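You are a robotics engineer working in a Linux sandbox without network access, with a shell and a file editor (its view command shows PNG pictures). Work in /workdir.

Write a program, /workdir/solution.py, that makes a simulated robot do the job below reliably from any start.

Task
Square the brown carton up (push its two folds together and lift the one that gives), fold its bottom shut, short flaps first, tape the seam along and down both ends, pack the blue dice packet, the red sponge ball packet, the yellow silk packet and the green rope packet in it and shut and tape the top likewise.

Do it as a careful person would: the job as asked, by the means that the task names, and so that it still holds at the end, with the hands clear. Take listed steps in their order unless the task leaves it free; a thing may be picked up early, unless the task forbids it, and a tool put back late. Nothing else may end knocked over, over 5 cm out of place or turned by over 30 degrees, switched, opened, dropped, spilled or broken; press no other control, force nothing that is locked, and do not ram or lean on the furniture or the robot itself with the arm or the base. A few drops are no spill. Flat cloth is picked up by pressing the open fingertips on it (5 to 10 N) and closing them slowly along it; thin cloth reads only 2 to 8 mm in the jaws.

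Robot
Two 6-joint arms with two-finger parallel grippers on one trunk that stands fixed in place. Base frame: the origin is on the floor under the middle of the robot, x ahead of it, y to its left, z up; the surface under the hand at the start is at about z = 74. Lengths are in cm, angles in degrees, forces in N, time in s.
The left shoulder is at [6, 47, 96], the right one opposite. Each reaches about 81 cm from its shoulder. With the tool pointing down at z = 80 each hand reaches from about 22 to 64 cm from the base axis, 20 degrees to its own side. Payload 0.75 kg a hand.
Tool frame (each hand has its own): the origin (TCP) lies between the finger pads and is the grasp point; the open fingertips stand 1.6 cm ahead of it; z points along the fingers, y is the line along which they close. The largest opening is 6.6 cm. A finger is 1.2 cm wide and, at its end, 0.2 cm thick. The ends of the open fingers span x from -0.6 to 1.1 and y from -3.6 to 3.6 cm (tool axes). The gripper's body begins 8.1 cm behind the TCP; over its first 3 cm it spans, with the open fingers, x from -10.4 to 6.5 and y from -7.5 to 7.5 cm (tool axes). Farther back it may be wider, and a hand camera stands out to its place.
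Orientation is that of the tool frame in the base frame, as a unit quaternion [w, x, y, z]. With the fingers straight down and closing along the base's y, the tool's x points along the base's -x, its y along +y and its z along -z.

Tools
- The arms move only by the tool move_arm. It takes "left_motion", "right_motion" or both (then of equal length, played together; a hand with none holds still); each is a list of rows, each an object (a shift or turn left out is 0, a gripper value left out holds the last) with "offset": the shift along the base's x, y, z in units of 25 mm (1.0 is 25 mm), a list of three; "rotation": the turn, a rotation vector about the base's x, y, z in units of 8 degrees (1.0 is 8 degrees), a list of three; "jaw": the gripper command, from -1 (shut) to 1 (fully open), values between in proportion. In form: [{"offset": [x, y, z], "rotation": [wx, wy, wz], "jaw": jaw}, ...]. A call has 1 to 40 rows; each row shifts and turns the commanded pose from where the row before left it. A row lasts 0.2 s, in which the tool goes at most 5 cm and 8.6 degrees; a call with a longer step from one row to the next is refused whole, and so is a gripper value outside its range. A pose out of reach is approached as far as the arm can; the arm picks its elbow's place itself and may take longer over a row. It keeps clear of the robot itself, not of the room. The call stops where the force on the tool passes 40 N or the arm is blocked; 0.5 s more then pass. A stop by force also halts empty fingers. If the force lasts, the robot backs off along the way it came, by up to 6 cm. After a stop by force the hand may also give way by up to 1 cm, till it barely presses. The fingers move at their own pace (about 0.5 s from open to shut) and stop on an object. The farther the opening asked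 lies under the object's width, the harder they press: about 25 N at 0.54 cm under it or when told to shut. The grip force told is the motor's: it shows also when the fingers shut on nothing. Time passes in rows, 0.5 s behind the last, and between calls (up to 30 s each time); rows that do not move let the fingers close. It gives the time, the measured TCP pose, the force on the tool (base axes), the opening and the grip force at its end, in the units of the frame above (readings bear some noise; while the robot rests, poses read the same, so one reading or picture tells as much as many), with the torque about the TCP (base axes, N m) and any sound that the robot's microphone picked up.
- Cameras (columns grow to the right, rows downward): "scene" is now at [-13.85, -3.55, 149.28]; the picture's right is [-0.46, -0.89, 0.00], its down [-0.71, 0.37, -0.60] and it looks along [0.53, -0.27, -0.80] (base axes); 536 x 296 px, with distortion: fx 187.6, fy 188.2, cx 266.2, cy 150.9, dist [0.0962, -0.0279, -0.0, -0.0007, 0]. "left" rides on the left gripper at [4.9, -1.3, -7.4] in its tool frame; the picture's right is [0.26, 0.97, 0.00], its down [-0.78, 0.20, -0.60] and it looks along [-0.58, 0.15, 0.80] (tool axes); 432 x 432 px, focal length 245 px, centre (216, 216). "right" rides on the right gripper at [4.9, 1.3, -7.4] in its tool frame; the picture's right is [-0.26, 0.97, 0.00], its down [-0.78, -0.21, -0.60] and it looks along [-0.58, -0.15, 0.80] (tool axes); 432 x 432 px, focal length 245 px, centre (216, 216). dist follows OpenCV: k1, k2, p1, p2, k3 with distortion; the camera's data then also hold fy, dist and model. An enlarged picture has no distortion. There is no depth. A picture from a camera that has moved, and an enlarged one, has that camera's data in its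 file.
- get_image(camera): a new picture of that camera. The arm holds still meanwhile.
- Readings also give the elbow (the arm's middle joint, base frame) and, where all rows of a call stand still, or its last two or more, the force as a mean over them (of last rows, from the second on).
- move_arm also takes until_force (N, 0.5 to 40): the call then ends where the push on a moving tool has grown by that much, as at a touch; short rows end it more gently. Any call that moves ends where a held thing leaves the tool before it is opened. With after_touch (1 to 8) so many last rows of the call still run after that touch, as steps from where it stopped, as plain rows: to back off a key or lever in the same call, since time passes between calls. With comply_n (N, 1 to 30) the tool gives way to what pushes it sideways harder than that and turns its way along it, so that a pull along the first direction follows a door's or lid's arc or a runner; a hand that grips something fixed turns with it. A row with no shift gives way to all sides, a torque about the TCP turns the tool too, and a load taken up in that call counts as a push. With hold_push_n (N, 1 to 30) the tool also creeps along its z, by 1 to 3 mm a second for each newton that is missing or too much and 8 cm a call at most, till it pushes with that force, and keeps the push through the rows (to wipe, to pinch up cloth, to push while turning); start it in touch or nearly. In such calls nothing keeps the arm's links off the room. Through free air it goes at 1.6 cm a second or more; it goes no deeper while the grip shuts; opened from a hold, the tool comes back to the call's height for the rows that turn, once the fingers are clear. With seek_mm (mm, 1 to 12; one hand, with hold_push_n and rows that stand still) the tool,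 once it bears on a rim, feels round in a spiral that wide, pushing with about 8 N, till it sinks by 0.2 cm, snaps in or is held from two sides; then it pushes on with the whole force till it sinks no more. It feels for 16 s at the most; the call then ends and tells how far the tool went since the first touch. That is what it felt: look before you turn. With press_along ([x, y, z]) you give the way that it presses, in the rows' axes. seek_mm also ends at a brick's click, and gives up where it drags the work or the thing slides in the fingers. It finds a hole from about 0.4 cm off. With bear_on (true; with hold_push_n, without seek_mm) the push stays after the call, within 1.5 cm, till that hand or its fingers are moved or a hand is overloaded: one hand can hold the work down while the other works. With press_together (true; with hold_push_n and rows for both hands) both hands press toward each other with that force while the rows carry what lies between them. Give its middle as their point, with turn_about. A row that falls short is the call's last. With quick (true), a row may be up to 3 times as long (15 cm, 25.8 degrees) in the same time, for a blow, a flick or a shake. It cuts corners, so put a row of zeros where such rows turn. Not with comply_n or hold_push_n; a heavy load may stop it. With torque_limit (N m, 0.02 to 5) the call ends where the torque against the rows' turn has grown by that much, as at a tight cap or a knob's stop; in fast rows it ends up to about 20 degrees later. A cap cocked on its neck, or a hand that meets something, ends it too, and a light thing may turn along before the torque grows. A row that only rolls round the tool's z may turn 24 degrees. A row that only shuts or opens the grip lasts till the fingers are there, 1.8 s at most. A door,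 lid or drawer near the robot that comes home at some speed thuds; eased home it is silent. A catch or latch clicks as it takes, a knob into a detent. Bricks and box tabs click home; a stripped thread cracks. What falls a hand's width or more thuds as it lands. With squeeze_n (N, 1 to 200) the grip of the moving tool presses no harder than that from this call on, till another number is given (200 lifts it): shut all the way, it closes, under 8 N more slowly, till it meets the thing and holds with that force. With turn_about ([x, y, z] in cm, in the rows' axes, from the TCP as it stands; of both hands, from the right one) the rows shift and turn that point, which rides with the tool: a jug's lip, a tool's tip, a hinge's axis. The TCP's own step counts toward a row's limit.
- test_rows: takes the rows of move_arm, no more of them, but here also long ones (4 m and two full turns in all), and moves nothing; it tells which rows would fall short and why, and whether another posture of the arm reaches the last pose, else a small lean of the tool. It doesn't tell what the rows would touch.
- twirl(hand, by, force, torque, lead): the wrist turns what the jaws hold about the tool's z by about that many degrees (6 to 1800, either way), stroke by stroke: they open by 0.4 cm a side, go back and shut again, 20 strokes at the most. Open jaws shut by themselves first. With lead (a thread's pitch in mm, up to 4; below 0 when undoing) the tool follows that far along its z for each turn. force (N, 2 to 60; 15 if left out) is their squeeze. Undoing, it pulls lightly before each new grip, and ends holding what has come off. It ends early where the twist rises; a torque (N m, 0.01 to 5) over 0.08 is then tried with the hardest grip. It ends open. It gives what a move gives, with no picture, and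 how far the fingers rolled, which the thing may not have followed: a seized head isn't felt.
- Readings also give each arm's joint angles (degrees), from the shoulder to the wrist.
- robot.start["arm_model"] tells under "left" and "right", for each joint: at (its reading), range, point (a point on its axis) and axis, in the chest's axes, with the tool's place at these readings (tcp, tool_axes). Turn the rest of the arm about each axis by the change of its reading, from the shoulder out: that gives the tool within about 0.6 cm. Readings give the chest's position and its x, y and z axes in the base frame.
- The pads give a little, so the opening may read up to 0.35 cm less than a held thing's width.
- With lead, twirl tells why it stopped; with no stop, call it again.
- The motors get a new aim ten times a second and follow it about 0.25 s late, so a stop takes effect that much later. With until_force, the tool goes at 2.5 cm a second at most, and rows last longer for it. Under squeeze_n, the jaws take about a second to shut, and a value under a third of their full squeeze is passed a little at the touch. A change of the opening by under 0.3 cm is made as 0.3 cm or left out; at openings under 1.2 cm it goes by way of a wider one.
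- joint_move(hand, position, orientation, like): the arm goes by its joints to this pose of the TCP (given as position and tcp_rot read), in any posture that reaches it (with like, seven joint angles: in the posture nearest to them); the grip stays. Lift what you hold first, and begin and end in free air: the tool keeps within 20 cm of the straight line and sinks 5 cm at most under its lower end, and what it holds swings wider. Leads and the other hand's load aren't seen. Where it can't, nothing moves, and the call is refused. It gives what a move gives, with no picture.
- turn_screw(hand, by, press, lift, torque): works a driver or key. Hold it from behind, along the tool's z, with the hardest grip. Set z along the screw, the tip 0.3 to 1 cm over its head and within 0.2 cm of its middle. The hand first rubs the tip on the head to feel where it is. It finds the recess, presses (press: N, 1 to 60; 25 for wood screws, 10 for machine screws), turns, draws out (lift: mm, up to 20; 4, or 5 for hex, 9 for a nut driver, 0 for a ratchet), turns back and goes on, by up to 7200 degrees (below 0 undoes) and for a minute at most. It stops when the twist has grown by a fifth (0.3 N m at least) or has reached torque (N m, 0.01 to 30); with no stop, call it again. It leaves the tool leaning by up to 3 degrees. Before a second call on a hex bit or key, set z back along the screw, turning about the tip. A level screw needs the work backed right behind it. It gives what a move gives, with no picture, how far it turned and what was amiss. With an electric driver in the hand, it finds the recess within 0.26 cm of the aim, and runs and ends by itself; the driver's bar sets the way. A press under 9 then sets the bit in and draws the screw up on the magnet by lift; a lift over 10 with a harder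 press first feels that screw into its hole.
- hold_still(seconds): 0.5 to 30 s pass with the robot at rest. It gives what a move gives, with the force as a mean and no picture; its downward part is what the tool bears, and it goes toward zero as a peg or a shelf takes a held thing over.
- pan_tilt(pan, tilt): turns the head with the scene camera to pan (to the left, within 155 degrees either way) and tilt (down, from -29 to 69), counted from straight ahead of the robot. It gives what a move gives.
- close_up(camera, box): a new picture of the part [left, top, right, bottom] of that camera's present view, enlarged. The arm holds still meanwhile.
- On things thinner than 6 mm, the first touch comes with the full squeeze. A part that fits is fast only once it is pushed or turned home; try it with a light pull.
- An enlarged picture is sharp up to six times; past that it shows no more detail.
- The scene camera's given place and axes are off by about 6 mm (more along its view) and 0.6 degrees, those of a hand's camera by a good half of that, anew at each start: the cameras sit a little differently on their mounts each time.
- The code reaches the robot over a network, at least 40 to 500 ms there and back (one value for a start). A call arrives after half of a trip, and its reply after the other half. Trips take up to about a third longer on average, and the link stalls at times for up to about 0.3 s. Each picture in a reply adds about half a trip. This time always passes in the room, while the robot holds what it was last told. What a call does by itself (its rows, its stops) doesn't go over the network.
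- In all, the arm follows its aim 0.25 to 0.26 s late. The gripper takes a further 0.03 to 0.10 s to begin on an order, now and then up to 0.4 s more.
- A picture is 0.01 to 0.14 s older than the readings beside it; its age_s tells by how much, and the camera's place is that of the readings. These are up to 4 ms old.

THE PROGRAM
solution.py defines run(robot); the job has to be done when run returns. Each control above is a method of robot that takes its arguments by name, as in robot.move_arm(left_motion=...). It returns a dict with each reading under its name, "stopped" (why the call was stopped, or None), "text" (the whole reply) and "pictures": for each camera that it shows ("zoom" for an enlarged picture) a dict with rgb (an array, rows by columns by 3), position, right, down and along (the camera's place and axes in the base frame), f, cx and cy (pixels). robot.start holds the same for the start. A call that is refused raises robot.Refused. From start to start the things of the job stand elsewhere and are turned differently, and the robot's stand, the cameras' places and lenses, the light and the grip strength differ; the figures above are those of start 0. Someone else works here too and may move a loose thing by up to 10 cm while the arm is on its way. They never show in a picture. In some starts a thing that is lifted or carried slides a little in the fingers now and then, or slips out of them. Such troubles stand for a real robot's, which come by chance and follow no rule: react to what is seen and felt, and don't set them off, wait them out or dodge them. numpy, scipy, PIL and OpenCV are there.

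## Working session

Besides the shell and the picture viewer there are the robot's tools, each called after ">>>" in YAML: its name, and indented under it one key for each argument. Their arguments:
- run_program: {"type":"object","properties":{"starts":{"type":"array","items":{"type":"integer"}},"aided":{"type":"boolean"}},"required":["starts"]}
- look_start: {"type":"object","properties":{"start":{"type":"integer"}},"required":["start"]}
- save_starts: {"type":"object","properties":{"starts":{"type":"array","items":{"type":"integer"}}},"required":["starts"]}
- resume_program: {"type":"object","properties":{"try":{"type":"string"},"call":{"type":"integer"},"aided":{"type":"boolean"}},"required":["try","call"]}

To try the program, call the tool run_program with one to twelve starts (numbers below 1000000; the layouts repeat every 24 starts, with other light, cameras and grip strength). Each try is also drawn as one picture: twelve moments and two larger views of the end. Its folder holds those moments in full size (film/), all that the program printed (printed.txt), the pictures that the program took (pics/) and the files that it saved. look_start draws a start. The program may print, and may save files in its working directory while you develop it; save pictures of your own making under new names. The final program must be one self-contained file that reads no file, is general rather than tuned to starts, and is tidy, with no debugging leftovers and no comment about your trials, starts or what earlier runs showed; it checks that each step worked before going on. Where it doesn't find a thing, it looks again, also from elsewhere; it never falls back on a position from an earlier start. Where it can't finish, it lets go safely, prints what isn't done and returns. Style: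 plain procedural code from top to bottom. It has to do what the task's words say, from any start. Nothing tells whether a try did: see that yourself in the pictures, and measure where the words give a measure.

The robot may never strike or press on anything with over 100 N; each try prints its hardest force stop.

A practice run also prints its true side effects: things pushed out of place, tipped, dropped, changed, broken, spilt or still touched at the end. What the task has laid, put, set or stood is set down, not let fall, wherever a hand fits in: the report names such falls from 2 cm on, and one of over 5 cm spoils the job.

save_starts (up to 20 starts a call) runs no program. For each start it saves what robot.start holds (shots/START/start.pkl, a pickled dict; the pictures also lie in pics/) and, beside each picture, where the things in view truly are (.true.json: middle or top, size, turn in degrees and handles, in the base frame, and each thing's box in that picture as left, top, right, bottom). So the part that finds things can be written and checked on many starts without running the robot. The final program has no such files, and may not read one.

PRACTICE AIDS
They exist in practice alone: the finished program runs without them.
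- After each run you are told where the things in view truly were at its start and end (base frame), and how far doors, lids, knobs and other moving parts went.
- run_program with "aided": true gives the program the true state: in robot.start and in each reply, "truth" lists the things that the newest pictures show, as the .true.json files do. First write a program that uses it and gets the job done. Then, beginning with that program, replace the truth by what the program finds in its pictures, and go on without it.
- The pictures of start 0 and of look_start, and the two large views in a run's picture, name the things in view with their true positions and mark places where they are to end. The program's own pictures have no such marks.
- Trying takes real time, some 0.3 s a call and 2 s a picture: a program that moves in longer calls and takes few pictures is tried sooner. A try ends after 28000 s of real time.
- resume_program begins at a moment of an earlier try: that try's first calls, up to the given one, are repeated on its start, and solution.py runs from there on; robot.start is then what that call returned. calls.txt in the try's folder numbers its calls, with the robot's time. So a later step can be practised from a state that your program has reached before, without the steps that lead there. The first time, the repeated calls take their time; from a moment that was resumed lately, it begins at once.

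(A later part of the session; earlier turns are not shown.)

```bash
cd /workdir && cat dev/f4.py dev/drv.py dev/hooks.py go.sh logs.sh dev/tl.py dev/off.py dev/lay.py src/90_run.py
```

```text
def s_place():
    S['flat']=place_flat()
def s_square():
    p,y=S.get('flat') or insist('flat',find_flat)
    D['at']=level(p,81); M=push_folds(p,y,18)
    if M is None: raise Trouble('flat')
    S['box']=dict(rim=level(M,81.85),yaw=wrap(y,360,-90),flaps=np.zeros(4),lying=True,skew=0); see_box()
def s_stand():
    D['at']=level(work_place(ACROSS),86)
    stand_up(); see_box()
def s_drag0(): place_box(ACROSS,3)
def s_short(): fold_short_flaps()
def s_turn1(): place_box(AWAY,3)
def s_cal(): calibrate()
def s_survey(): survey()
def s_room(): make_room()
def s_tuck():
    for e in (1,-1): tuck(e,1.0)
    park('right'); see_box()
def s_long(): fold_long_flaps()
STEPS=['cal','survey','room','place','square','stand','drag0','short','turn1','tuck','long']
def run(robot):
    if robot.start['time_s']>0: name=autoresume(robot)
    else: begin(robot); name=STEPS[0]
    try:
        for k in range(STEPS.index(name),len(STEPS)):
            n=STEPS[k]
            if n!=name: stage(n)
            if n==STOP: return
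            D['stage']=n; D['dbg']=DBGS.get(n,0); globals()['s_'+n]()
        stage('end')
    except Trouble as e: log('TROUBLE',e)


# ================================================================ DEV
import re, pickle, builtins, time, sys, glob, traceback
np.set_printoptions(precision=1, suppress=True, linewidth=200)
_log = open('log.txt', 'w')
D = {'n': 0, 'T': {}, 'pics': []}
def log(*a):
    builtins.print(f"[{D['n']}]", *a, file=_log, flush=True)
def _truth(r):
    for t in r.get('truth') or []: D['T'][t['name']] = t
def call(name, **args):
    r = getattr(S['robot'], name)(**args)
    D['n'] += 1
    if 'left_position' in r: S['reply'] = r
    _truth(r)
    if name in ('close_up', 'get_image'):
        f = sys._getframe(1); st = []
        while f and len(st) < 5: st.append(f.f_code.co_name); f = f.f_back
        pic = list(r['pictures'].values())[0]
        rec = dict(n=D['n'], by=st, tag=D.get('tag'), stage=D.get('stage'), cam=args['camera'], pic={k: v for k, v in pic.items()}, T={k: dict(v) for k, v in D['T'].items()},
                   seen=[t['name'] for t in r.get('truth') or []], reply={k: v for k, v in S['reply'].items() if k not in ('pictures', 'truth', 'arm_model')},
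                   S={k: v for k, v in S.items() if k not in ('robot', 'reply', 'scene', 'back', 'sights', 'heard')})
        pickle.dump(rec, open(f"p{D['n']:04d}.pkl", 'wb'))
    elif 'text' in r:
        extra = [l for l in r['text'].split('\n') if l and not l.startswith(('time_s', 'left_', 'right_', 'chest', 'head', 'left joints', 'right joints', 'stops so far', 'stopped in'))]
        ex = ' / '.join(extra)
        if r.get('stopped') and 'until_force' not in args: log('  STOP', re.sub(r'the force on the tool passed its limit|\(the readings.*', '', str(r['stopped']))[11:90], sys._getframe(2).f_code.co_name, sys._getframe(3).f_code.co_name)
        ex = re.sub(r'hand out of reach, approached as far as the arm can: |\(1 is at the shoulder\)', '', ex)
        if ex and ('short by' in ex or 'heard' in ex or D.get('verbose')): log('  >>', ex[:160])
    return r
def show(tag='', hands=HANDS):
    r = S['reply']; s = f"{tag} t={r['time_s']}"
    for h in hands:
        p, R = pose(h); cp, cR = aim(h)
        s += f" | {h[0]} p{p} e{p-cp} a{norm(rotvec(R@cR.T)):.1f} F{vec(*r[h+'_wrist_force'])} g{gap(h)}"
    log(s)
def ck(name):
    pickle.dump(({k: v for k, v in S.items() if k not in ('robot', 'reply')}, dict({k: D[k] for k in ('n', 'T')}, where=[S['reply'][h + '_position'] for h in HANDS], time=S['reply']['time_s'])), open(f'ck_{name}.pkl', 'wb'))
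    log(f'#### ck {name} t={S["reply"]["time_s"]}')
def resume(robot, run, name):
    s, d = pickle.load(open(glob.glob(f'/workdir/runs/{run:03d}_*/ck_{name}.pkl')[0], 'rb'))
    S.update(dict(crept=set())); S.update(s); D.update(d); S['robot'] = robot; S['reply'] = robot.start; _truth(robot.start)
def ang():
    o = [''.join(w[0] for w in n.split()[2:]) + f"={t['now']:.0f}" for n, t in sorted(D['T'].items()) if 'now' in t]
    c = D['T'].get('brown carton')
    log('     A', ' '.join(o), *([c['centre'], c['yaw'], c['tilt']] if c else []))
def tr(*names):
    for n, t in D['T'].items():
        if any(k in n for k in names): log('     T', n.replace('brown carton', 'bc'), t.get('centre', t.get('top')), *[f'{k}={t[k]}' for k in ('yaw', 'tilt', 'now') if k in t])
_call0 = call
def call(name, **args):
    old = {k: vec(*t['centre']) for k, t in D['T'].items() if 'centre' in t}
    r = _call0(name, **args)
    for t in r.get('truth') or []:
        n = t['name']
        if n in old and n in D.get('seen', ()) and ('packet' in n or n in ('brown carton', 'red tape gun', 'stock tray', 'carton leaflet')):
            d = norm(vec(*t['centre']) - old[n]); near = min(norm(pose(h)[0] - old[n]) for h in HANDS)
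            held = n == 'brown carton' or gap('right') < 5 or gap('left') < 5
            if d > 1.0 and (not held or n in ('stock tray', 'carton leaflet')): log('  MOVED', n, old[n], t['centre'], f'hand {near:.0f}', [f.name for f in traceback.extract_stack()[-5:-1]])
    D['seen'] = [t['name'] for t in r.get('truth') or []]
    return r
def traced(name, after=None):
    f = globals()[name]
    def g(*a, **k):
        r = f(*a, **k)
        if after: after(r, *a, **k)
        else: log(name, r if r is not None else '')
        return r
    globals()[name] = g
def _cmp(name, r, t, period, fix=None):
    if r is None: log(name, 'NOT FOUND'); return
    if t is None: log(name, r[0], f'{r[1]:.0f}'); return
    c = vec(*t['centre']) + (fix(t) if fix else 0)
    log(name, r[0], f'{r[1]:.0f}', 'err', (r[0] - c)[:2], f"{wrap(r[1] - t['yaw'], period):.0f}")
traced('find_flat', lambda r: _cmp('flat', r, D['T'].get('brown carton'), 360, lambda t: heading(t['yaw']) * 7.5))
traced('find_gun', lambda r: _cmp('gun', r, D['T'].get('red tape gun'), 360))
traced('find_packet', lambda r, n, *a: _cmp(n, r, ([t for k, t in D['T'].items() if k.startswith(n) and 'packet' in k] or [None])[0], 180))
traced('fit_errors', lambda r, v: log('cal', r[0], f'{r[1]:.2f}'))
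traced('touch_down', lambda r, h, *a: log('touch', h, r, f'tip z {min((pose(h)[0] + FINGERS[[0,1,2,3,8,9,10,11]] * vec(1, gap(h) / 6.6 + .03, 1) @ pose(h)[1].T)[:, 2]):.2f}'))
def stage(name):
    D['stage'] = name; ck(name)

def DBG(tag, *a, half=22, at=None):
    if not D.get('dbg'): return
    show(f'{tag} {[np.round(x,1).tolist() if not isinstance(x,dict) else x for x in a] if a else ""}')
    if D['dbg'] > 1:
        c = D['T'].get('brown carton'); P = at if at is not None else D.get('at', vec(40, -18, 82))
        look_at(P, half)
    ang()

def autoresume(robot):
    best = None
    for f in glob.glob('/workdir/runs/*/ck_*.pkl'):
        d, name = f.rsplit('/', 1); name = name[3:-4]
        if int(d.split('/')[-1][:3]) < 55: continue
        l = [l for l in open(d + '/log.txt') if f'#### ck {name} t=' in l]
        if not l: continue
        dt = abs(float(l[-1].split(' t=')[1]) - robot.start['time_s'])
        if dt > 8: continue
        s, dd = pickle.load(open(f, 'rb'))
        e = sum(norm(vec(*w) - robot.start[h + '_position']) for h, w in zip(HANDS, dd.get('where', [s['aim'][h][0] for h in HANDS]))) + 0.1 * dt
        if best is None or e < best[0]: best = (e, s, dd, d, name)
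    e, s, dd, d, name = best
    S.update(crept=set()); S.update(s); D.update(dd); S['robot'] = robot; S['reply'] = robot.start; _truth(robot.start); log(d[14:], name, f'{e:.2f}')
    return name

def true_box():
    T = D['T']; a = vec(*T['brown carton']['centre']); c = T['brown carton']; b = S['box']
    P = {n[13:]: t for n, t in T.items() if n.startswith('brown carton ') and n in D['seen']}
    yaw = wrap(c['yaw'], 180, b['yaw']); u = heading(yaw); w = np.cross(Z, u)
    bw = [t['now'] for n, t in P.items() if n == 'back wall'] + [180 - t['now'] for n, t in P.items() if n in ('left wall', 'right wall')]
    back = [vec(*P['back wall']['centre'])] if 'back wall' in P else [vec(*t['pivot']) for n, t in P.items() if n.startswith('back') and 'flap' in n and not b.get('lying')]
    skew = b.get('skew', 0)
    if back:
        m = (a + back[0]) / 2; d = back[0] - a
        skew = -wrap(bearing(d) - yaw - 90, 180) if not b.get('lying') else np.degrees(np.arctan2(d @ u, d[2]))
    else: m = a + w * 7.65 * np.sign((b['rim'] - a) @ w)
    flaps = b['flaps'].copy()
    if not b.get('lying'):
        for n, t in P.items():
            d = vec(*t.get('centre', m)) - m
            if 'flap' in n and ('bottom' in n) == (b['rim'][2] > 88):
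                k = (0 if d @ u > 0 else 1) if n.split()[0] in ('left', 'right') else (2 if d @ w > 0 else 3)
                flaps[k] = t['now']
    return dict(rim=level(m, b['rim'][2]), yaw=yaw, skew=skew, flaps=flaps, wall=180 - bw[0] if bw else 90, tilt=c['tilt'], z=m[2])
def _see_truth():
    b = S['box']; look_at(level(b['rim'], b['rim'][2] - 3), 22); t = true_box()
    log('box', t['rim'], f"{t['yaw']:.0f}", t['flaps'], f"skew {t['skew']:.0f} tilt {t['tilt']} z {t['z']:.1f}")
    b.update(rim=t['rim'], yaw=t['yaw'], flaps=t['flaps'], skew=t['skew'])
if 'see_box' not in globals(): see_box = _see_truth
_call1 = call
def call(name, **args):
    r = _call1(name, **args)
    if name == 'move_arm' and D.get('dbg') == 3 and min(pose(h)[0][2] for h in HANDS) < D.get('zmax', 97) and not any(f.name in ('come_down','travel','touch_down') for f in traceback.extract_stack()[-6:]):
        look_at(D.get('at', vec(40, -18, 82)), D.get('half', 22))
        s = ''
        for h in HANDS:
            if h + '_motion' in args:
                p, R = pose(h); s += f" {h[0]}{p + R @ TIPS} F{np.round(vec(*S['reply'][h + '_wrist_force'])).astype(int)}"
        T = D['T']; o = [''.join(w[0] for w in n.split()[2:]) + f"={t['now']:.0f}" for n, t in sorted(T.items()) if 'now' in t and n in D['seen'] and abs(t['now']) > 3 and n.split()[2:] not in (['back', 'wall'],)]
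        c = T.get('brown carton'); log(s, *o, c['centre'], c['yaw'], c['tilt'])
    return r
#!/bin/bash
# usage: go.sh STOP "dict(stage=level)"
cd /workdir; (cat dev/f4.py; echo "STOP='$1'; DBGS=${2:-{\}}"; cat dev/drv.py) > dev/_cur.py; ./mk.sh dev/_cur.py
#!/bin/bash
# usage: logs.sh [run] [grep -v pattern]
n=${1:-$(ls /workdir/runs | tail -1 | cut -c1-3)}
for d in /workdir/runs/${n}_*; do echo "== $(basename $d)"; grep -v -E "${2:-####}" $d/log.txt | cut -c1-${W:-190}; tail -n ${P:-4} $d/printed.txt | grep -v -i 'hardest\|^$'; done
import sys
exec(open('/workdir/dev/off.py').read())
# usage: tl.py run first last cols [scale]
R=[r for r in recs(sys.argv[1]) if int(sys.argv[2])<=r['n']<=int(sys.argv[3])]
ims=[]
for r in R:
    im=r['pic']['rgb'].copy(); text(im,f"{r['dir']} {r['n']} {r['by'][1] if len(r['by'])>1 else ''} {r['by'][2] if len(r['by'])>2 else ''}"); ims.append(im)
tile(ims,int(sys.argv[4]),scale=float(sys.argv[5]) if len(sys.argv)>5 else 1)
print(len(ims), ims[0].shape)
# offline helpers
import sys,glob,pickle,os,io
sys.path.insert(0,'/workdir/dev')
for _f in sorted(glob.glob('/workdir/src/*.py')): exec(compile(open(_f).read(),_f,'exec'))
np.set_printoptions(precision=2,suppress=True,linewidth=200)
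from PIL import Image
def recs(d,**flt):
    out=[]
    for f in sorted(glob.glob(f'/workdir/runs/{d}/p[0-9]*.pkl')):
        r=pickle.load(open(f,'rb')); r['dir']=f.split('/')[-2]
        if all((v in r[k] if k=='by' else r.get(k)==v) for k,v in flt.items()): out.append(r)
    return out
def use(r):
    S.update(r['S']); S['reply']=r['reply']
    return camera(r['pic'],S['lens']) if r['cam']=='scene' else r['pic']
def tile(ims,cols,out='/workdir/view/a.png',scale=1):
    h=max(i.shape[0] for i in ims); w=max(i.shape[1] for i in ims); rows=-(-len(ims)//cols)
    M=np.zeros((rows*h,cols*w,3),np.uint8)
    for k,i in enumerate(ims):
        if i.ndim==2: i=np.repeat(i[...,None],3,2)
        M[k//cols*h:k//cols*h+i.shape[0],k%cols*w:k%cols*w+i.shape[1]]=np.clip(i,0,255)
    if scale!=1: M=cv2.resize(M,None,fx=scale,fy=scale,interpolation=cv2.INTER_AREA if scale<1 else cv2.INTER_CUBIC)
    Image.fromarray(M).save(out)
def line(im,cam,P,col=(0,255,0),closed=False,k=1):
    uv=project(cam,np.array(P))*k+(k-1)/2
    cv2.polylines(im,[np.round(uv*16).astype(np.int32)],closed,col,1,cv2.LINE_AA,4)
def text(im,s,col=(255,255,0),at=(3,12)):
    cv2.putText(im,str(s),at,cv2.FONT_HERSHEY_SIMPLEX,.42,col,1,cv2.LINE_AA)

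def offcal(R):
    global look_at
    keep=look_at; views=[]
    for r in R:
        h=r['tag'] if r['tag'] in HANDS else None
        if 'sight' in r['by']: h=min(HANDS,key=lambda h:abs(r['reply'][h+'_position'][2]-89))
        if h:
            cam=use(r); look_at=lambda *a:cam; views.append(sight(h))
    look_at=keep
    return fit_errors(views)
import json,glob,numpy as np
def truth(s):
    T={}
    for f in glob.glob(f'/workdir/shots/{s}/pics/*.true.json'):
        for t in json.load(open(f))['things']: T[t['name']]=t
    return T
def carton(T):
    if 'brown carton' in T:
        c=T['brown carton']; return np.array(c['centre'][:2]),c['yaw']
    t=T['brown carton back wall']; a=np.array(t['axis'][:2]); u=np.array([-a[1],a[0]]); 
    return np.array(t['centre'][:2])-15*u, np.degrees(np.arctan2(u[1],u[0]))
if __name__=='__main__':
  for s in range(24):
    T=truth(s)
    try: C,y=carton(T)
    except Exception as e: print(s,'none',list(T)); continue
    u=np.array([np.cos(np.radians(y)),np.sin(np.radians(y))]); FL=C-11*u; FR=C+26*u
    g=T.get('red tape gun',{}); tr=T.get('stock tray',{})
    pk=[t for n,t in T.items() if 'packet' in n]
    def corners(t):
        a=np.radians(t['yaw']); x=np.array([np.cos(a),np.sin(a)]); yy=np.array([-x[1],x[0]])
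        return [np.array(t['centre'][:2])+i*x*t['size'][0]/2+j*yy*t['size'][1]/2 for i in(-1,1) for j in(-1,1)]
    dp=min((FL-c)@u for t in pk for c in corners(t)) if pk else -1
    print(s,'C',C.round(),round(y),'FL',FL.round(),'dL %.0f'%np.hypot(*(FL-[6,47])),'azL %.0f'%np.degrees(np.arctan2(*(FL-[6,47])[::-1])),'FR',FR.round(),'dR %.0f'%np.hypot(*(FR-[6,-47])),'pk %.0f'%dp,'gun',np.round(g.get('centre',[0,0])[:2]),g.get('yaw'),'tray',np.round(tr.get('centre',[0,0])[:2]),tr.get('yaw'))


# ---------------------------------------------------------------- the job

def begin(robot):
    S.update(robot=robot, reply=robot.start, lens=np.zeros(6), offsets={h: np.zeros(6) for h in HANDS}, busy=set(),
             crept=set())
    S['aim'] = {h: reading(h) for h in HANDS}
    park(*HANDS)
    call('pan_tilt', pan=-15, tilt=48)
    S['scene'] = call('get_image', camera='scene')['pictures']['scene']
```

```bash
cd /workdir && cat src/20_see.py src/30_calibrate.py; ls runs | tail -15
```

```text
# ---------------------------------------------------------------- finding things in pictures

# Length, width and height of each packet.
PACKETS = {'blue': (8.5, 4.2, 2.8), 'red': (7.8, 4.6, 3.8), 'yellow': (11, 3.6, 2.4), 'green': (9.5, 4, 3.4)}
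TRAY_FLOOR = TABLE + 0.6


def block(x, y, z):
    return np.array([(a, b, c) for a in x for b in y for c in z], float)


def drum(x, y, radius, z):
    return np.array([vec(x, y, c) + heading(a) * radius for a in range(0, 360, 15) for c in z])


# The tape gun in its own axes: x from the handle to the roller, z along the roll's axis.
GUN_HANDLE = block((-15.35, -3.3), (-2.9, -0.7), (-1.5, 1.5))
GUN_HUB = drum(3.5, 0.75, 3.7, (2.5,))
GUN_ROLL = drum(3.5, 0.75, 5.5, (-2.4, 2.4))
GUN_ROLLER = vec(14.1, -5.0, 0)
GUN_HEIGHT = TABLE + 2.9


def colours(rgb):
    """Maps of what each pixel of a picture looks like, mostly from 0 to 1."""
    logs = np.log(cv2.GaussianBlur(rgb.astype(np.float32), (0, 0), 0.7) + 4)
    r, b = logs[..., 0] - logs[..., 1], logs[..., 2] - logs[..., 1]
    light = np.log(rgb.astype(np.float32).sum(-1) + 12)

    def over(v, width=0.2):
        return np.clip(0.5 + v / width, 0, 1)

    wood = S.get('wood', vec(0.24, -0.45))
    unlike = np.hypot(r - wood[0], b - wood[1])
    return {'blue': over(-0.1 - r) * over(b - 0.25),
            'red': over(r - 0.68),
            'yellow': over(-0.95 - b, 0.4) * over(0.38 - r, 0.1),
            'green': over(-0.22 - r) * over(-0.1 - b),
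            'orange': over(r - wood[0] - 0.1, 0.1) * over(wood[1] - 0.15 - b, 0.15),
            'other': np.clip(unlike / 0.25, 0, 1),
            'card': np.clip((r + b - wood.sum()) / 0.07, -1, 2) * over(0.2 - unlike, 0.1),
            'slot': np.clip(cv2.morphologyEx(light, cv2.MORPH_BLACKHAT, np.ones((11, 11))) / 0.5, 0, 1),
            'light': light, 'r': r, 'b': b}


def sample(image, uv):
    return ndimage.map_coordinates(image, [uv[..., 1], uv[..., 0]], order=1, mode='nearest')


def plan_view(cam, image, middle, half, cell):
    """A map of the picture laid out on the level plane through middle: rows along x, columns along y."""
    x, y = np.mgrid[-half[0]:half[0] + 1, -half[1]:half[1] + 1] * cell
    uv = project(cam, middle + np.stack([x, y, 0 * x], -1)).astype(np.float32)
    return cv2.remap(np.float32(image), uv[..., 0], uv[..., 1], cv2.INTER_LINEAR, borderMode=cv2.BORDER_REPLICATE)


def match(cam, model, middle, reach, yaws, cell):
    """The place near middle and the turn at which a model fits a picture best, and how well.

    The model lists (map, weight, convex solids): inside the solids' outline that map is high.
    """
    maps = colours(cam['rgb'])
    size = max(np.linalg.norm(s, axis=1).max() for _, _, solids in model for s in solids)
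    half = int(1.2 * size / cell) + 10
    span = (np.ones(2) * reach / cell).astype(int)
    views = [plan_view(cam, maps[name], middle, span + half, cell) for name, _, _ in model]
    best = None, None, -np.inf
    for yaw in yaws:
        score = 0
        for view, (_, weight, solids) in zip(views, model):
            mask = np.zeros((2 * half + 1,) * 2, np.uint8)
            for solid in solids:
                rays = middle + solid @ rot(Z, yaw).T - cam['place']
                shadow = cam['place'] + rays * (middle[2] - cam['place'][2]) / rays[:, 2:] - middle
                corners = np.round((shadow[:, 1::-1] / cell + half) * 16).astype(np.int32)
                cv2.fillConvexPoly(mask, cv2.convexHull(corners), 255, cv2.LINE_AA, 4)
            mask = mask.astype(np.float32) / 255
            band = mask - cv2.GaussianBlur(mask, (0, 0), 4)
            score = score + cv2.matchTemplate(view, band, cv2.TM_CCORR) * weight / (band * mask).sum()
        if score.max() > best[2]:
            at = np.unravel_index(score.argmax(), score.shape) - span
            best = middle + vec(*at, 0) * cell, float(yaw), float(score.max())
    return best


def locate(model, middle, reach, yaws, half, least):
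    """Finds a model in a wide picture and measures it in a close one. None if it is not there."""
    cam = look_at(middle, min(34, half + 0.6 * np.max(reach)))
    place, yaw, _ = match(cam, model, middle, reach, yaws, 0.4)
    place, yaw, _ = match(cam, model, place, 3, yaw + np.arange(-9, 10, 3), 0.2)
    if np.max(reach) > 6:
        cam = look_at(place, half)
    place, yaw, score = match(cam, model, place, 1.5, yaw + np.arange(-4, 4.1, 1), 0.12)
    return (place, yaw) if score > least else None


def flat_model():
    slots = [block((-3.75, -3.25), (5.1 * s, 12.4 * s), (0.4,)) for s in (1, -1)]
    crease = block((-3.75, -3.25), (-4.5, 4.5), (0.4,))
    sheet = block((-18.5, 18.5), (-12.45, 12.45), (-0.5, 0))
    return [('card', 0.6, [sheet]), ('slot', 0.5, slots), ('slot', -0.3, [crease])]


def gun_model():
    return [('red', 0.7, [GUN_HANDLE, GUN_HUB]), ('orange', 0.3, [GUN_ROLL])]


def packet_model(name):
    return [(name, 1, [block(*[(-v / 2, v / 2) for v in PACKETS[name]])])]


def tray_model():
    return [('other', 1, [block((-9.9, 9.9), (-12.9, 12.9), (0,))])]


def find_flat():
    """The middle of the flat carton and the heading from its left fold to its right one."""
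    return locate(flat_model(), vec(45, -18, TABLE + 0.7), (18, 28), range(0, 360, 6), 19, 0.3)


def find_gun():
    return locate(gun_model(), vec(47, -42, GUN_HEIGHT), (22, 28), range(0, 360, 10), 14, 0.4)


def find_packet(name, middle, reach, floor):
    """A packet's middle and the heading of its length."""
    middle = level(middle, floor + PACKETS[name][2] / 2)
    return locate(packet_model(name), middle, reach, range(0, 180, 12), 10, 0.3)


def find_table_edge(cam):
    """The x at which the table's top begins."""
    middle = vec(30, -20, TABLE)
    maps = colours(cam['rgb'])
    other, light = (np.median(plan_view(cam, maps[k], middle, (24, 40), 0.5), axis=1) for k in ('other', 'light'))
    off = np.flatnonzero((other > 0.7) | (light < np.median(light[-10:]) - 0.6))
    return middle[0] + 0.5 * (off[-1] - 23) if len(off) else middle[0] - 12


RIM_UPSIDE_DOWN = TABLE + 17.6
RIM_UPRIGHT = TABLE + 10.3


# ---------------------------------------------------------------- calibration

# The last 4 cm of an open finger in tool axes: four corners at its end and four farther up.
FINGER = np.vstack([block((-0.14, 0.85), (3.28, 3.47), (1.6,)), block((-1.63, 1.63), (3.71, 5.25), (-2.4,))])
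FINGERS = np.vstack([FINGER, FINGER * vec(1, -1, 1)])

# Postures that show the fingers to the scene camera: x, y, z, heading, tilt and roll.
POSTURES = {
    'left': [(36, 20, 90, -90, 20, 0), (42, 20, 90, -60, 55, 90), (48, 20, 90, -120, 55, 180),
             (48, 20, 86, -120, 20, 0), (30, 20, 90, -90, 40, -90), (30, -10, 90, -120, 55, -90),
             (30, -10, 90, -90, 55, 0), (42, -10, 90, -90, 55, 0)],
    'right': [(30, -45, 90, 150, 20, 180), (42, -45, 90, 60, 55, 135), (30, -45, 90, 90, 20, 0),
              (30, -15, 90, 150, 20, 45), (30, -5, 90, 90, 55, 90), (30, -5, 86, 90, 40, 0),
              (48, -15, 86, 120, 20, 0), (48, -5, 90, 90, 55, -45)]}

# The usual size of six joint offsets for each arm, and of the camera's shift and turn.
USUAL_ERRORS = np.r_[[1.3, 0.9, 0.9, 3, 1.7, 2.5] * 2, [0.45] * 3, [0.4] * 3]


def sight(h):
    """A close picture of an open hand, with the readings that go with it."""
    p, R = reading(h)
    q = inverse(h, p, R)
    cam = look_at(p + R[:, 2], 10)
    light = cv2.GaussianBlur(cam['rgb'].max(2) + 12.0, (0, 0), 0.8)
    return {'hand': h, 'joints': q, 'rest': p - forward(h, q)[0], 'cam': cam, 'light': light}


def seen_at(view, errors, points):
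    """Where points of the tool would show in a sight, given all the errors."""
    first = 6 * HANDS.index(view['hand'])
    p, R = forward(view['hand'], view['joints'] + errors[first:first + 6])
    return project(camera(view['cam'], errors[12:]), p + view['rest'] + points @ R.T)


def finger_outline(view, errors):
    """Points of the tool along the outline of its fingertips, and the outward direction at each."""
    points, normals = [], []
    for finger in np.split(FINGERS, 2):
        uv = seen_at(view, errors, finger)
        hull = cv2.convexHull(uv.astype(np.float32), returnPoints=False).ravel()
        for a, b in zip(hull, np.roll(hull, -1)):
            d = uv[b] - uv[a]
            if min(a, b) < 4 and norm(d) > 2:
                out = unit([d[1], -d[0]])
                n = max(2, int(norm(d) / 3))
                points += [finger[a] + (finger[b] - finger[a]) * (k + 0.5) / n for k in range(n)]
                normals += [out * np.sign(out @ (uv[a] - uv.mean(0)))] * n
    return np.array(points), np.array(normals)


def fingers_roughly(view, errors, reach):
    """Slides the outline over the picture till it is dark inside and light outside."""
    points, normals = finger_outline(view, errors)
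    steps = np.arange(-reach, reach + 1, 2.0)
    shifts = np.stack(np.meshgrid(steps, steps), -1).reshape(-1, 1, 2)
    uv = seen_at(view, errors, points) + shifts
    contrast = np.log(sample(view['light'], uv + 2.5 * normals) / sample(view['light'], uv - 2 * normals))
    shift = shifts[np.clip(contrast, -0.3, 0.4).mean(1).argmax(), 0]
    points = np.array([points.mean(0)] * 2)
    return points, np.eye(2), seen_at(view, errors, points) + shift


def fingers_exactly(view, errors, reach):
    """The step from dark to light that lies next to each point of the outline."""
    points, normals = finger_outline(view, errors)
    uv = seen_at(view, errors, points)
    k = np.arange(-reach, reach + 0.1, 0.25)[:, None, None]
    rise = sample(view['light'], uv + (k + 1) * normals) - sample(view['light'], uv + (k - 1) * normals)
    rise *= np.exp(-(k[..., 0] / reach) ** 2 / 2) / sample(view['light'], uv - 3 * normals)
    best = rise.argmax(0)
    clear = (rise.max(0) > 0.15) & (best > 0) & (best < len(k) - 1)
    return points[clear], normals[clear], (uv + k[best, 0] * normals)[clear]


def fit_errors(views):
    """The joint offsets and camera error that explain the sights, and the usual miss in pixels."""
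    errors = np.zeros(18)
    for measure, reach in ((fingers_roughly, 50), (fingers_roughly, 16), (fingers_exactly, 5),
                           (fingers_exactly, 3), (fingers_exactly, 2.5)):
        found = [measure(view, errors, reach) for view in views]

        def misses(x):
            return np.concatenate([((seen_at(view, x, points) - uv) * normals).sum(1)
                                   for view, (points, normals, uv) in zip(views, found)])

        def cost(x):
            e = misses(x)
            return np.r_[0.3 * e / (1 + (e / 2) ** 2) ** 0.25, x / USUAL_ERRORS]

        errors = least_squares(cost, errors, loss='soft_l1', max_nfev=25).x
    return errors, np.median(np.abs(misses(errors)))


def calibrate():
    """Finds how far the arms' readings and the scene camera are off, from pictures of the fingers."""
    views = []
    for moved in (vec(0, 0, 0), vec(3, -3, 2)):
        for h in HANDS:
            for x, y, z, a, tilt, roll in POSTURES[h]:
                place, R = vec(x, y, z) + moved, tilted(heading(a), tilt, roll)
                travel(**{h: (place + Z * 4, R, 6.6)})
                move(**{h: (place, R)}, still=2)
                views.append(sight(h))
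            park(h)
        errors, miss = fit_errors(views)
        if miss < 0.6:
            break
    S.update(offsets={'left': errors[:6], 'right': errors[6:12]}, lens=errors[12:])
065_start9
066_start21
066_start4
066_start7
067_start7
068_start7
069_start21
070_start4
071_start21
072_start21
073_start21
074_start21
075_start21
076_start21
077_start21
```

```bash
cd /workdir && cat dev/steps.py dev/e21.py dev/e24.py; grep -n -A14 'def gunpose\|def gunin\|def gp' dev/lib0.py | head -60; ./go.sh end "dict(tuck=2,long=2)"
```

```text
def look(P=None,half=20):
    zoom(S['M'] if P is None else P,half); ang()
def turnbox(goal,yaw):
    M,u,w=boxpose()
    R=tilted(u,0); g=M-w*7.6+Z*6.2
    travel(right=(g+Z*7,R,0.2),left=(V(30,15,108),tilted(az(-55),30))); settle(right=(g+Z*4,R)); shift(right=-Z*4,step=1,tag=None); move(right=(None,None,-1),still=4,tag=None)
    a=yaw-np.degrees(np.arctan2(u[1],u[0]))
    way=[(M+(goal-M)*k+rot(Z,a*k)@(g-M)+Z*(1.2 if k<1 else 0),rot(Z,a*k)@R) for k in np.linspace(0,1,8)]
    move(right=way,step=1.5,still=2,tag=None); move(right=(None,None,0),still=3,tag=None); shift(right=Z*7,tag=None); look()
def tuck(gap=1.2):
    for s in (1,-1):
        M,u,w=boxpose(); R=tilted(w,10); H=M+s*u*10.6
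        travel(right=(tipat(H+Z*9,R),R,1)); settle(right=(tipat(H+Z*3,R),R))
        shift(right=-Z*6.6,step=.8,tag=None)
        move(right=(None,None,gap/3.3-1),still=6,tag=None)
        move(right=(None,None,.6),still=2,tag=None); shift(right=Z*12,step=1.5,tag=None); look()
def longflaps():
    M,u,w=boxpose(); print(M)
    def at(s,x,z):
        R=tilted(az(-75),48) if s>0 else tilted(w,45)
        return (tipat(M+Z*(.2+z)+s*w*(7.6-x),R),R,-1)
    print([ik('left',*at(1,x,z)[:2])[1] for x,z in ((0,5),(5,0))])
    travel(left=at(1,-4,11),right=at(-1,-4,12)); move(left=at(1,-2.5,5),right=at(-1,-2.5,5),tag=None)
    settle(left=at(1,-2,5)[:2],right=at(-1,-2,5)[:2]); look()
    P=[(-1,5),(0,5),(.8,5),(1.6,5),(2.4,4.9),(3.1,4.5),(3.7,3.8),(4.2,3),(4.6,2),(4.8,1),(4.8,.2),(4.8,-.3)]
    track2({h:[at(s,*p) for p in P] for h,s in (('left',1),('right',-1))},cap=6,gain=.6,tag='w',each=lambda k: look() if k%2 else None,step=.7,turn=3)
    wait(3); look()
    shift(left=Z*4+w*4,right=Z*4-w*4,step=1.5,tag=None); shift(left=Z*5+V(-4,6,0),right=Z*8-w*6,tag=None); wait(2); look()
def takegun(tilt=5,gxp=-5.2,deep=0.7):
    g=S['T']['red tape gun']; G=V(*g['centre']); RG=rot(Z,g['yaw']); gx=RG[:,0]
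    Hd=G+RG@V(gxp,-1.8,0)
    for extra in range(0,20,2):
        R=tilted(rot(Z,extra)@gx,tilt,180); q=ik('right',Hd,R)[0]
        if 90<q[5]<171: break
    print('extra',extra,q); S['gsign']=-1
    P=Hd-Z*deep
    travel(right=(P+Z*14,R,.6),n=10); head(G+Z*5)
    settle(right=(P+Z*5,R)); shift(right=-Z*5,step=1)
    jaw('right',-1,6); print('grip',S['r']['right_finger_force']); zoom(Hd,14); gunin()
    S['gunhome']=(P,R)
    shift(right=Z*8,step=1,still=3); zoom(Hd+Z*5,16); gunin()
    shift(right=Z*14,step=2,still=3); zoom(Hd+Z*15,16); gunin()

def shutlong(s0=-3):
    M,u,w=boxpose(); print(M)
    def at(s,x,z):
        R=tilted(az(-78),52) if s>0 else tilted(w,48)
        return (tipat(M+u*s0+Z*(.2+z)+s*w*(7.6-x),R),R,-1)
    travel(left=at(1,-4,11),right=at(-1,-4,12)); move(left=at(1,-2.5,5),right=at(-1,-2.5,5),tag=None)
    settle(left=at(1,-2,5)[:2],right=at(-1,-2,5)[:2])
    P=[(-1,5),(0,5),(.8,5),(1.6,5),(2.4,4.9),(3.1,4.5),(3.7,3.8),(4.2,3),(4.5,2),(4.5,1),(4.5,.2),(4.5,-.3)]
    track2({h:[at(s,*p) for p in P] for h,s in (('left',1),('right',-1))},cap=6,gain=.6,step=.7,turn=3)
    wait(1); look(); M,u,w=boxpose()
    shift(left=Z*4+w*1.5,step=1,tag=None); shift(left=Z*4,tag=None); settle(left=at(1,7.2,7)[:2]); look()
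    track2({'left':[at(1,*p) for p in ((7.2,5),(7.4,4),(7.9,3),(8.3,2),(8.6,1),(8.7,.3))]},cap=5,gain=.6,tag='h',step=.6)
    shift(left=-Z*2,step=.4,still=2); look()
    shift(right=Z*4-w*1,step=1,tag=None); shift(right=Z*6-w*8,tag=None); look()
def carrygun(t,goal):
    R0=S['cmd']['right'][1]; P=V(38,-46,102)
    Rv=tilted(az(np.degrees(np.arctan2(R0[1,2],R0[0,2]))),0,180)
    move(right=(P,Rv),step=2,turn=5,tag=None)
    q=joints('right')[5]
    move(right=[(P,Rv@rot(Z,-a)) for a in np.linspace(0,q+90,8)],turn=8,tag=None); head(V(42,-35,95)); gunin()
    travel(right=gp(goal,5,t),step=2,turn=5,tag='v'); zoom(V(48,-32,100),22); gunin()
def roll(way,t,each=None,gain=.6,cap=3):
    """way: (roller centre, lean, push, mask)"""
    for k,(c,th,push,mask) in enumerate(way):
        p,R=gp(c,th,t)
        r=move(right=(p+push+S['bias'],R),step=.5,turn=2.5,tag=None)
        q,Q=pose('right'); e=(p+push-q)*mask
        print(f"[{S['n']}] th{th:.0f} err{q-p} rot{rotvec(Q@R.T)} b{S['bias']} F{force('right')} g{r['right_finger_gap']} d{ik('right',q,Q)[1]:.0f}",(r['stopped'] or '')[:40],'REACH' if 'out of reach' in r['text'] else '')
        S['bias']=np.clip(S['bias']+gain*e,-cap,cap)
        if each: each(k)
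def rel():
    M,u,w=boxpose(); c=gunpose()[0]-M; p,R=pose('right'); e=p+R@S['gun'][0]-M
    print('     rel u,w,z',V(c@u,c@w,c[2]),'est',V(e@u,e@w,e[2]))
def ease(h):
    move(**{h:pose(h)},step=1,tag=None)
def shutlong2(s0=1,s1=-4.5,a=-62,tilt=50):
    M,u,w=boxpose(); print(M)
    def at(s,x,z):
        R=tilted(az(-78),52) if s>0 else tilted(w,48)
        return (tipat(M+u*s0+Z*(.2+z)+s*w*(7.6-x),R),R,-1)
    travel(left=at(1,-4,11),right=at(-1,-4,12)); move(left=at(1,-2.5,5),right=at(-1,-2.5,5),tag=None)
    settle(left=at(1,-2,5)[:2],right=at(-1,-2,5)[:2])
    P=[(-1,5),(0,5),(.8,5),(1.6,5),(2.4,4.9),(3.1,4.5),(3.7,3.8),(4.2,3),(4.5,2),(4.5,1),(4.5,.2),(4.5,-.3)]
    track2({h:[at(s,*p) for p in P] for h,s in (('left',1),('right',-1))},cap=6,gain=.6,step=.7,turn=3)
    wait(1); look(); M,u,w=boxpose()
    shift(left=Z*4+w*1.5,step=1,tag=None); shift(left=Z*4,tag=None)
    R=tilted(az(a),tilt)
    def hold(z): return (tipat(M+u*s1+Z*(.2+z),R,under(0)),R,1)
    print('ikL',ik('left',*hold(0)[:2]))
    travel(left=hold(8)); settle(left=hold(6.5)[:2]); look()
    track2({'left':[hold(z) for z in (5,4,3,2,1,.3)]},cap=5,gain=.6,tag='h',step=.6)
    shift(left=-Z*2,step=.4,still=2); look()
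    shift(right=Z*4-w*1,step=1,tag=None); shift(right=Z*6-w*8,tag=None); look()
def gunback():
    P,R=S['gunhome']; W=V(38,-46,104)
    Rv=tilted(az(np.degrees(np.arctan2(R[1,2],R[0,2]))),0,180)
    q=ik('right',W,Rv)[0][5]
    travel(right=(W,Rv@rot(Z,-(q+90))),step=2,turn=5,n=8)
    move(right=[(W,Rv@rot(Z,-a)) for a in np.linspace(q+90,0,8)],turn=8,tag='w'); head(P+Z*8); zoom(P+V(8,0,10),22); gunin()
    gx=unit(R[:,0]*V(1,1,0))
    way=[(P+gx*20*(1-cosd(b))+Z*(20*sind(b)+.5),R) for b in (55,45,36,27,18,9)]
    move(right=way[0],step=2,tag=None); move(right=way[1:4],step=1); zoom(P+V(8,0,5),20)
    move(right=way[4:]+[(P,R)],step=1,still=2); zoom(P+V(8,0,5),20)
    jaw('right',.7,3); ease('right'); shift(right=Z*14,step=2); zoom(P+V(8,0,5),20); tr('gun')
def flip(push=6):
    M,u,w=boxpose(); B=M*V(1,1,0)+Z*84.8
    def at(s,roll,tilt,dz,out=0,B=B):
        R=tilted(-s*w,tilt,roll*s); return (tipat(B+Z*dz+s*w*(7.85+out),R),R,1)
    HS=(('left',1),('right',-1))
    travel(**{h:at(s,180,55,16,5) for h,s in HS},n=10)
    move(**{h:at(s,180,66,0,3) for h,s in HS},step=2,tag='pre'); settle(**{h:at(s,180,66,0,1.5)[:2] for h,s in HS}); look(B,26)
    shift(left=-w*2,right=w*2,step=.5,still=2); look(B,26)
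    def rel(way):
        return {h:[(S['cmd'][h][0]+at(s,*p)[0]-at(s,*way[0])[0],at(s,*p)[1]@at(s,*way[0])[1].T@S['cmd'][h][1]) for p in way[1:]] for h,s in HS}
    kw=dict(hold_push_n=push,press_together=True)
    move(**rel([(180,66,0),(180,66,0)]),still=6,**kw); look(B,26)
    move(**rel([(180,66,0),(180,78,5),(180,90,9)]),step=1,turn=4,**kw); look(B+Z*5,26)
    move(**rel([(180,90,9),(225,90,9),(270,90,9)]),turn=7,**kw); look(B+Z*5,26)
    move(**rel([(270,90,9),(315,90,9),(360,90,7)]),turn=7,**kw); look(B+Z*5,26)
    move(**rel([(0,90,7),(0,80,2),(0,74,-2)]),step=1,turn=4,**kw); look(B,26)
    move(**rel([(0,74,-2),(0,74,-4)]),step=.5,still=2,**kw); look(B,26)
    shift(left=w*5,right=-w*5,step=.7); shift(left=w*3+Z*16,right=-w*3+Z*16,step=2); look(B,26)
def boxpose():
    T=S['T']; a=V(*T['brown carton']['centre']); b=V(*T['brown carton back wall']['centre'])
    y=T['brown carton']['yaw']; y=(y+135)%180-135; u=az(y)
    return (a+b)/2+Z*5.05,u,np.cross(Z,u)
def flare(top=58):
    M,u,w=boxpose(); print(M,u)
    def at(s,a,k,up=0):
        R=tilted(az(-80),40) if s>0 else tilted(w,42)
        E=M+Z*.1+s*w*(7.65+7.4*sind(a))+Z*(7.4*cosd(a)+up)
        return (tipat(E,R,under(k)),R,-1)
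    HS=(('left',1),('right',-1))
    travel(**{h:at(s,-5,3,4) for h,s in HS}); settle(**{h:at(s,-8,3,.6)[:2] for h,s in HS}); look(M,20)
    track2({h:[at(s,a,3) for a in np.linspace(0,top,8)] for h,s in HS},gain=.6,tag='f',each=lambda k: look(M,20) if k%3==1 else None,step=.7)
    for h,s in HS: ease(h)
    shift(left=Z*7,right=Z*7,step=1.5,tag=None); shift(left=Z*5+w*12,right=Z*8-w*8,tag=None); look(M,20)
def dragbox(goal,yaw):
    M,u,w=boxpose()
    R=tilted(w,0); g=M-u*11.2+Z*5.9
    travel(right=(g+Z*7,R,0.2)); settle(right=(g+Z*4,R)); shift(right=-Z*4,step=1,tag=None); move(right=(None,None,-1),still=4,tag=None)
    a=yaw-np.degrees(np.arctan2(u[1],u[0]))
    way=[(M+(goal-M)*k+rot(Z,a*k)@(g-M)+Z*(.8 if k<1 else 0),rot(Z,a*k)@R) for k in np.linspace(0,1,8)]
    move(right=way,step=1.5,still=2,tag=None); move(right=(None,None,0),still=3,tag=None); shift(right=Z*7,tag=None); look(goal)
PK={'blue dice packet':(-1,1),'red sponge ball packet':(1,-1),'yellow silk packet':(-1,-1),'green rope packet':(1,1)}
def fetch(name,spot,yaw):
    t=S['T'][name]; c=V(*t['centre']); L,W,H=t['size']
    a=(t['yaw']+135)%180-135; R=tilted(az(a),25); P=c+Z*(H/2-.4)
    travel(left=(P+Z*10,R,1)); settle(left=(P+Z*4,R)); shift(left=-Z*4,step=1,tag=None); jaw('left',-1,4)
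    R2=tilted(az(yaw),25); Q=spot*V(1,1,0)+Z*(74+H-.3)
    shift(left=Z*9,step=2,tag=None); travel(left=(Q+Z*8,R2)); settle(left=(Q+Z*3,R2)); shift(left=-Z*3,step=.7,still=1); zoom(Q,12); tr(name)
    jaw('left',(W+1.5)/3.3-1,2); shift(left=Z*8,step=2,tag=None); travel(left=(V(36,24,95),tilted(az(-45),20))); zoom(Q,12); tr(name)
def put(name,lean=14):
    t=S['T'][name]; c=V(*t['centre']); L,W,H=t['size']; M,u,w=boxpose(); su,sw=PK[name]
    a=(t['yaw']+90)%180-90; R=tilted(az(a),0); P=c+Z*(H/2-.3)
    travel(right=(P+Z*20,R,1)); move(right=(P+Z*6,R),tag=None); settle(right=(P+Z*4,R)); shift(right=-Z*4,step=1,tag=None); jaw('right',-1,4)
    shift(right=Z*20,step=2,tag=None)
    R2=rot(u,sw*lean)@tilted(-su*u,0); Q=M*V(1,1,0)+u*su*4.3+w*sw*3.1+Z*(74.75+H+.5)
    print('ik',ik('right',Q,R2))
    travel(right=(Q+Z*19,R2),n=8); settle(right=(Q+Z*9,R2)); zoom(M,20)
    shift(right=-Z*9,step=1,still=2); zoom(M,20); ang(); tr(name)
    jaw('right',(W+1.0)/3.3-1,2); shift(right=Z*19,step=1.5,tag=None); pic('right'); ang(); tr('packet')
def run(robot):
    resume(robot,46,'gun')
    M,u,w=boxpose(); t=-u; F=M+u*11; S['M']=M
    def lk(k=0): zoom(F-u*3,13); ang(); rel()
    A=V(1,1,1); H=V(1,1,0)
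    move(right=[gp(F+u*6-Z*3,3,t)],step=1.5,tag=None); settle(right=gp(F+u*3.5-Z*5,3,t)); zoom(F,13); gunin()
    S['bias']=S['cmd']['right'][0]-pose('right')[0]
    roll([(F+u*1.4-Z*5,3,u*x,A) for x in (1.0,0,-1,-2)],t); lk()
    roll([(F+u*1.4+Z*z,3,-u*2,A) for z in (-3.5,-2,-.5)],t); lk(); ck('wall')
    roll([(F+u*x+Z*z,th,-u*p,A) for x,z,th,p in ((1.4,.6,6,1.7),(1.0,1.3,9,1.5),(.4,1.8,12,1.0),(-.2,1.9,15,.5))],t,lk)
    roll([(F+Z*1.6+t*x,15,-Z*p,H) for x,p in ((.3,.8),(.6,1.2),(1.5,1.2),(2.5,1.2),(3.5,1.2),(4.5,1.2),(5.5,1.2))],t,lambda k: lk() if k%2==0 else None)
    ck('top')
    shift(right=Z*4,step=.5); lk()
    shift(right=Z*2-w*10,step=1); lk()
    ease('left'); shift(left=Z*6,step=.7,tag=None); shift(left=w*12+Z*3,step=1.5,tag=None); lk()
def run(robot):
    resume(robot,47,'top')
    M=S['M']; _,u,w=boxpose(); t=-u; F=M+u*11; N=M-u*11.3
    def lk(k=0): zoom(M-u*4,17); ang(); rel()
    A=V(1,1,1); H=V(1,1,0)
    ease('left'); shift(left=Z*4,step=.7,tag=None)
    R=tilted(az(-75),50)
    def hold(z): return (tipat(M+w*5.5+Z*(.2+z),R,under(0)),R,-1)
    move(left=hold(4),step=1.5,tag=None); settle(left=hold(2)[:2])
    track2({'left':[hold(z) for z in (1,.3)]},cap=5,gain=.6,step=.6)
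    shift(left=-Z*1.5,step=.4,still=2); lk(); ck('aside')
    for k in range(4):
        r=shift(right=t*4,step=.7,hold_push_n=4,press_along=[0,0,-1]); lk()
    print(r['text'])
    S['bias']=S['cmd']['right'][0]-pose('right')[0]; S['bias'][2]=.6
    ck('near')
    roll([(N+t*x+Z*z,th,u*p-Z*q,m) for x,z,th,p,q,m in ((0,1.5,22,0,1.2,H),(.7,1.2,30,0,1.2,H),(1.4,.7,38,0,1.0,H),(1.8,0,46,0,.5,A),(1.4,-.4,52,.8,0,A),(1.4,-.6,56,1.6,0,A),(1.4,-1.3,58,1.8,0,A))],t,lambda k: lk() if k%2 else None)
    roll([(N+t*1.4+Z*z,58,u*1.8,A) for z in (-2,-3,-4,-5,-6)],t); lk()
    ck('down')
    shift(right=t*3,step=.7); lk(); shift(right=-w*8+Z*6,step=.7); lk(); shift(right=-w*8+Z*8,step=1); lk()
200:def gunpose():
201-    """roller centre and gun axes, from the truth and the closing axis"""
202-    g=S['T']['red tape gun']; G=V(*g['centre']); d=G-V(*g['handles'][0]); y=pose('right')[1][:,1]
203-    y=y*S.get('gsign',1); n=unit(np.cross(d,y)); e=unit(d)
204-    gx=rot(n,-np.degrees(np.arctan2(1.8,9.3)))@e; gy=np.cross(n,gx)
205-    return G+14.1*gx-5*gy,np.column_stack([gx,gy,n])
206:def gunin():
207-    c,G=gunpose(); p,R=pose('right'); S['gun']=(R.T@(c-p),R.T@G)
208-    print('     G roller',c,'in tool',S['gun'][0],'gx',G[:,0].round(2).tolist(),'gz',G[:,2].round(2).tolist())
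209:def gp(c,th,trav):
210-    """tool pose that puts the roller's centre at c, the handle leaning th toward the travel"""
211-    G=rot(np.cross(Z,trav),th)@np.column_stack([-Z,-trav,np.cross(Z,trav)])
212-    R=G@S['gun'][1].T
213-    return (c-R@S['gun'][0],R)
214-
215-def under(s): return V(0.55+0.326*s,0,1.6-0.945*s)
216-def track(h,way,mask=V(1,1,0),gain=.7,cap=4,tag=None,each=None,**kw):
217-    """way: (p,R,push) ; the error along mask is fed back"""
218-    bias=S['cmd'][h][0]-pose(h)[0]; bias=bias*mask*.5
219-    for k,(p,R,push) in enumerate(way):
220-        r=move(**{h:(p+push+bias,R)},tag=tag,**kw)
221-        if r['stopped']: return False
222-        bias=bias+gain*(p-pose(h)[0])*mask
223-        if np.linalg.norm(bias)>cap: bias*=cap/np.linalg.norm(bias)
built
```

>>> resume_program:
  try: "070_start4"
  call: 257
  aided: true

```text
start 4: the program ran to its end; ended at 561 s after 66 calls; force stops 0; side effects: post carton back bottom is still touched; post carton front bottom is still touched; picture: runs/078_start4/film.png
truly, at the start (base frame, cm): blue dice packet middle [50.9, 4.5, 76.0], turned 3.0 degrees; brown carton inside top [34.7, -18.7, 81.8], turned -8.0 degrees; red sponge ball packet middle [45.3, 11.0, 76.5], turned -2.0 degrees; yellow silk packet middle [50.3, 17.6, 75.8], turned 2.0 degrees; green rope packet middle [46.2, 23.8, 76.3], turned -3.0 degrees; brown carton left bottom flap middle [30.7, -22.3, 74.8], turned to 0.0 degrees (shut 90.0, open 0.0); brown carton front bottom flap middle [34.1, -23.1, 74.2], turned to 0.0 degrees (shut 90.0, open 0.0); brown carton left wall middle [31.8, -13.9, 74.8], turned to 2.0 degrees (shut 90.0, open 0.0); brown carton back bottom flap middle [49.0, -25.1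, 75.1], turned to 0.0 degrees (shut 90.0, open 0.0); brown carton back wall middle [50.2, -16.3, 75.1], turned to 178.0 degrees (shut 90.0, open 0.0); brown carton left top flap middle [33.0, -5.4, 74.8], turned to 0.0 degrees (shut 90.0, open 0.0); brown carton front top flap middle [36.5, -5.5, 74.2], turned to 0.0 degrees (shut 90.0, open 0.0); brown carton back top flap middle [51.3, -7.5, 75.1], turned to 0.0 degrees (shut 90.0, open 0.0); red tape gun middle [44.4, -43.8, 76.9], turned 17.0 degrees; stock tray middle [48.3, 14.0, 74.6], turned 0.0 degrees; carton leaflet middle [74.7, -12.8, 87.3], turned -89.0 degrees
truly, at the end (base frame, cm): brown carton middle [34.4, -22.8, 86.6], turned -11.0 degrees; brown carton inside top [35.9, -15.2, 91.1], turned -11.0 degrees; yellow silk packet middle [50.3, 17.6, 75.8], turned 2.0 degrees; green rope packet middle [46.2, 23.8, 76.3], turned -3.0 degrees; brown carton left bottom flap middle [28.5, -13.7, 90.5], turned to 102.1 degrees (shut 90.0, open 0.0); brown carton front bottom flap middle [35.2, -19.0, 91.6], turned to 90.9 degrees (shut 90.0, open 0.0); brown carton back bottom flap middle [36.5, -11.4, 91.6], turned to 91.0 degrees (shut 90.0, open 0.0); brown carton left wall middle [24.9, -13.1, 86.6], turned to 90.5 degrees (shut 90.0, open 0.0); brown carton back wall middle [37.2, -7.7, 86.6], turned to 89.5 degrees (shut 90.0, open 0.0); brown carton right bottom flap middle [43.1, -16.7, 90.6], turned to 101.5 degrees (shut 90.0, open 0.0); brown carton left top flap middle [24.9, -13.1, 78.1], turned to 0.0 degrees (shut 90.0, open 0.0); brown carton front top flap middle [34.5, -22.6, 77.8], turned to 2.5 degrees (shut 90.0, open 0.0); brown carton back top flap middle [37.2, -7.7, 77.8], turned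 to 1.0 degrees (shut 90.0, open 0.0); brown carton right top flap middle [46.8, -17.4, 78.1], turned to -0.0 degrees (shut 90.0, open 0.0); red tape gun middle [44.5, -51.4, 76.9], turned 18.0 degrees; stock tray middle [48.3, 14.0, 74.6], turned 0.0 degrees
truly, parts that move: brown carton left bottom flap turns from 90 (shut) to 0 (open) degrees: 0 at the start, 0 to 171.3 on the way, 102.1 at the end; brown carton front bottom flap turns from 90 (shut) to 0 (open) degrees: 0 at the start, -3.9 to 91.2 on the way, 90.9 at the end; brown carton left wall turns from 90 (shut) to 0 (open) degrees: 2 at the start, 2 to 135 on the way, 90.5 at the end; brown carton back bottom flap turns from 90 (shut) to 0 (open) degrees: 0 at the start, -2 to 91 on the way, 91 at the end; brown carton back wall turns from 90 (shut) to 0 (open) degrees: 178 at the start, 45 to 178 on the way, 89.5 at the end; brown carton left top flap turns from 90 (shut) to 0 (open) degrees: 0 at the start, 0 to 0 on the way, 0 at the end; brown carton front top flap turns from 90 (shut) to 0 (open) degrees: 0 at the start, 0 to 4.5 on the way, 2.5 at the end; brown carton back top flap turns from 90 (shut) to 0 (open) degrees: 0 at the start, -0.8 to 4.6 on the way, 1 at the end
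```

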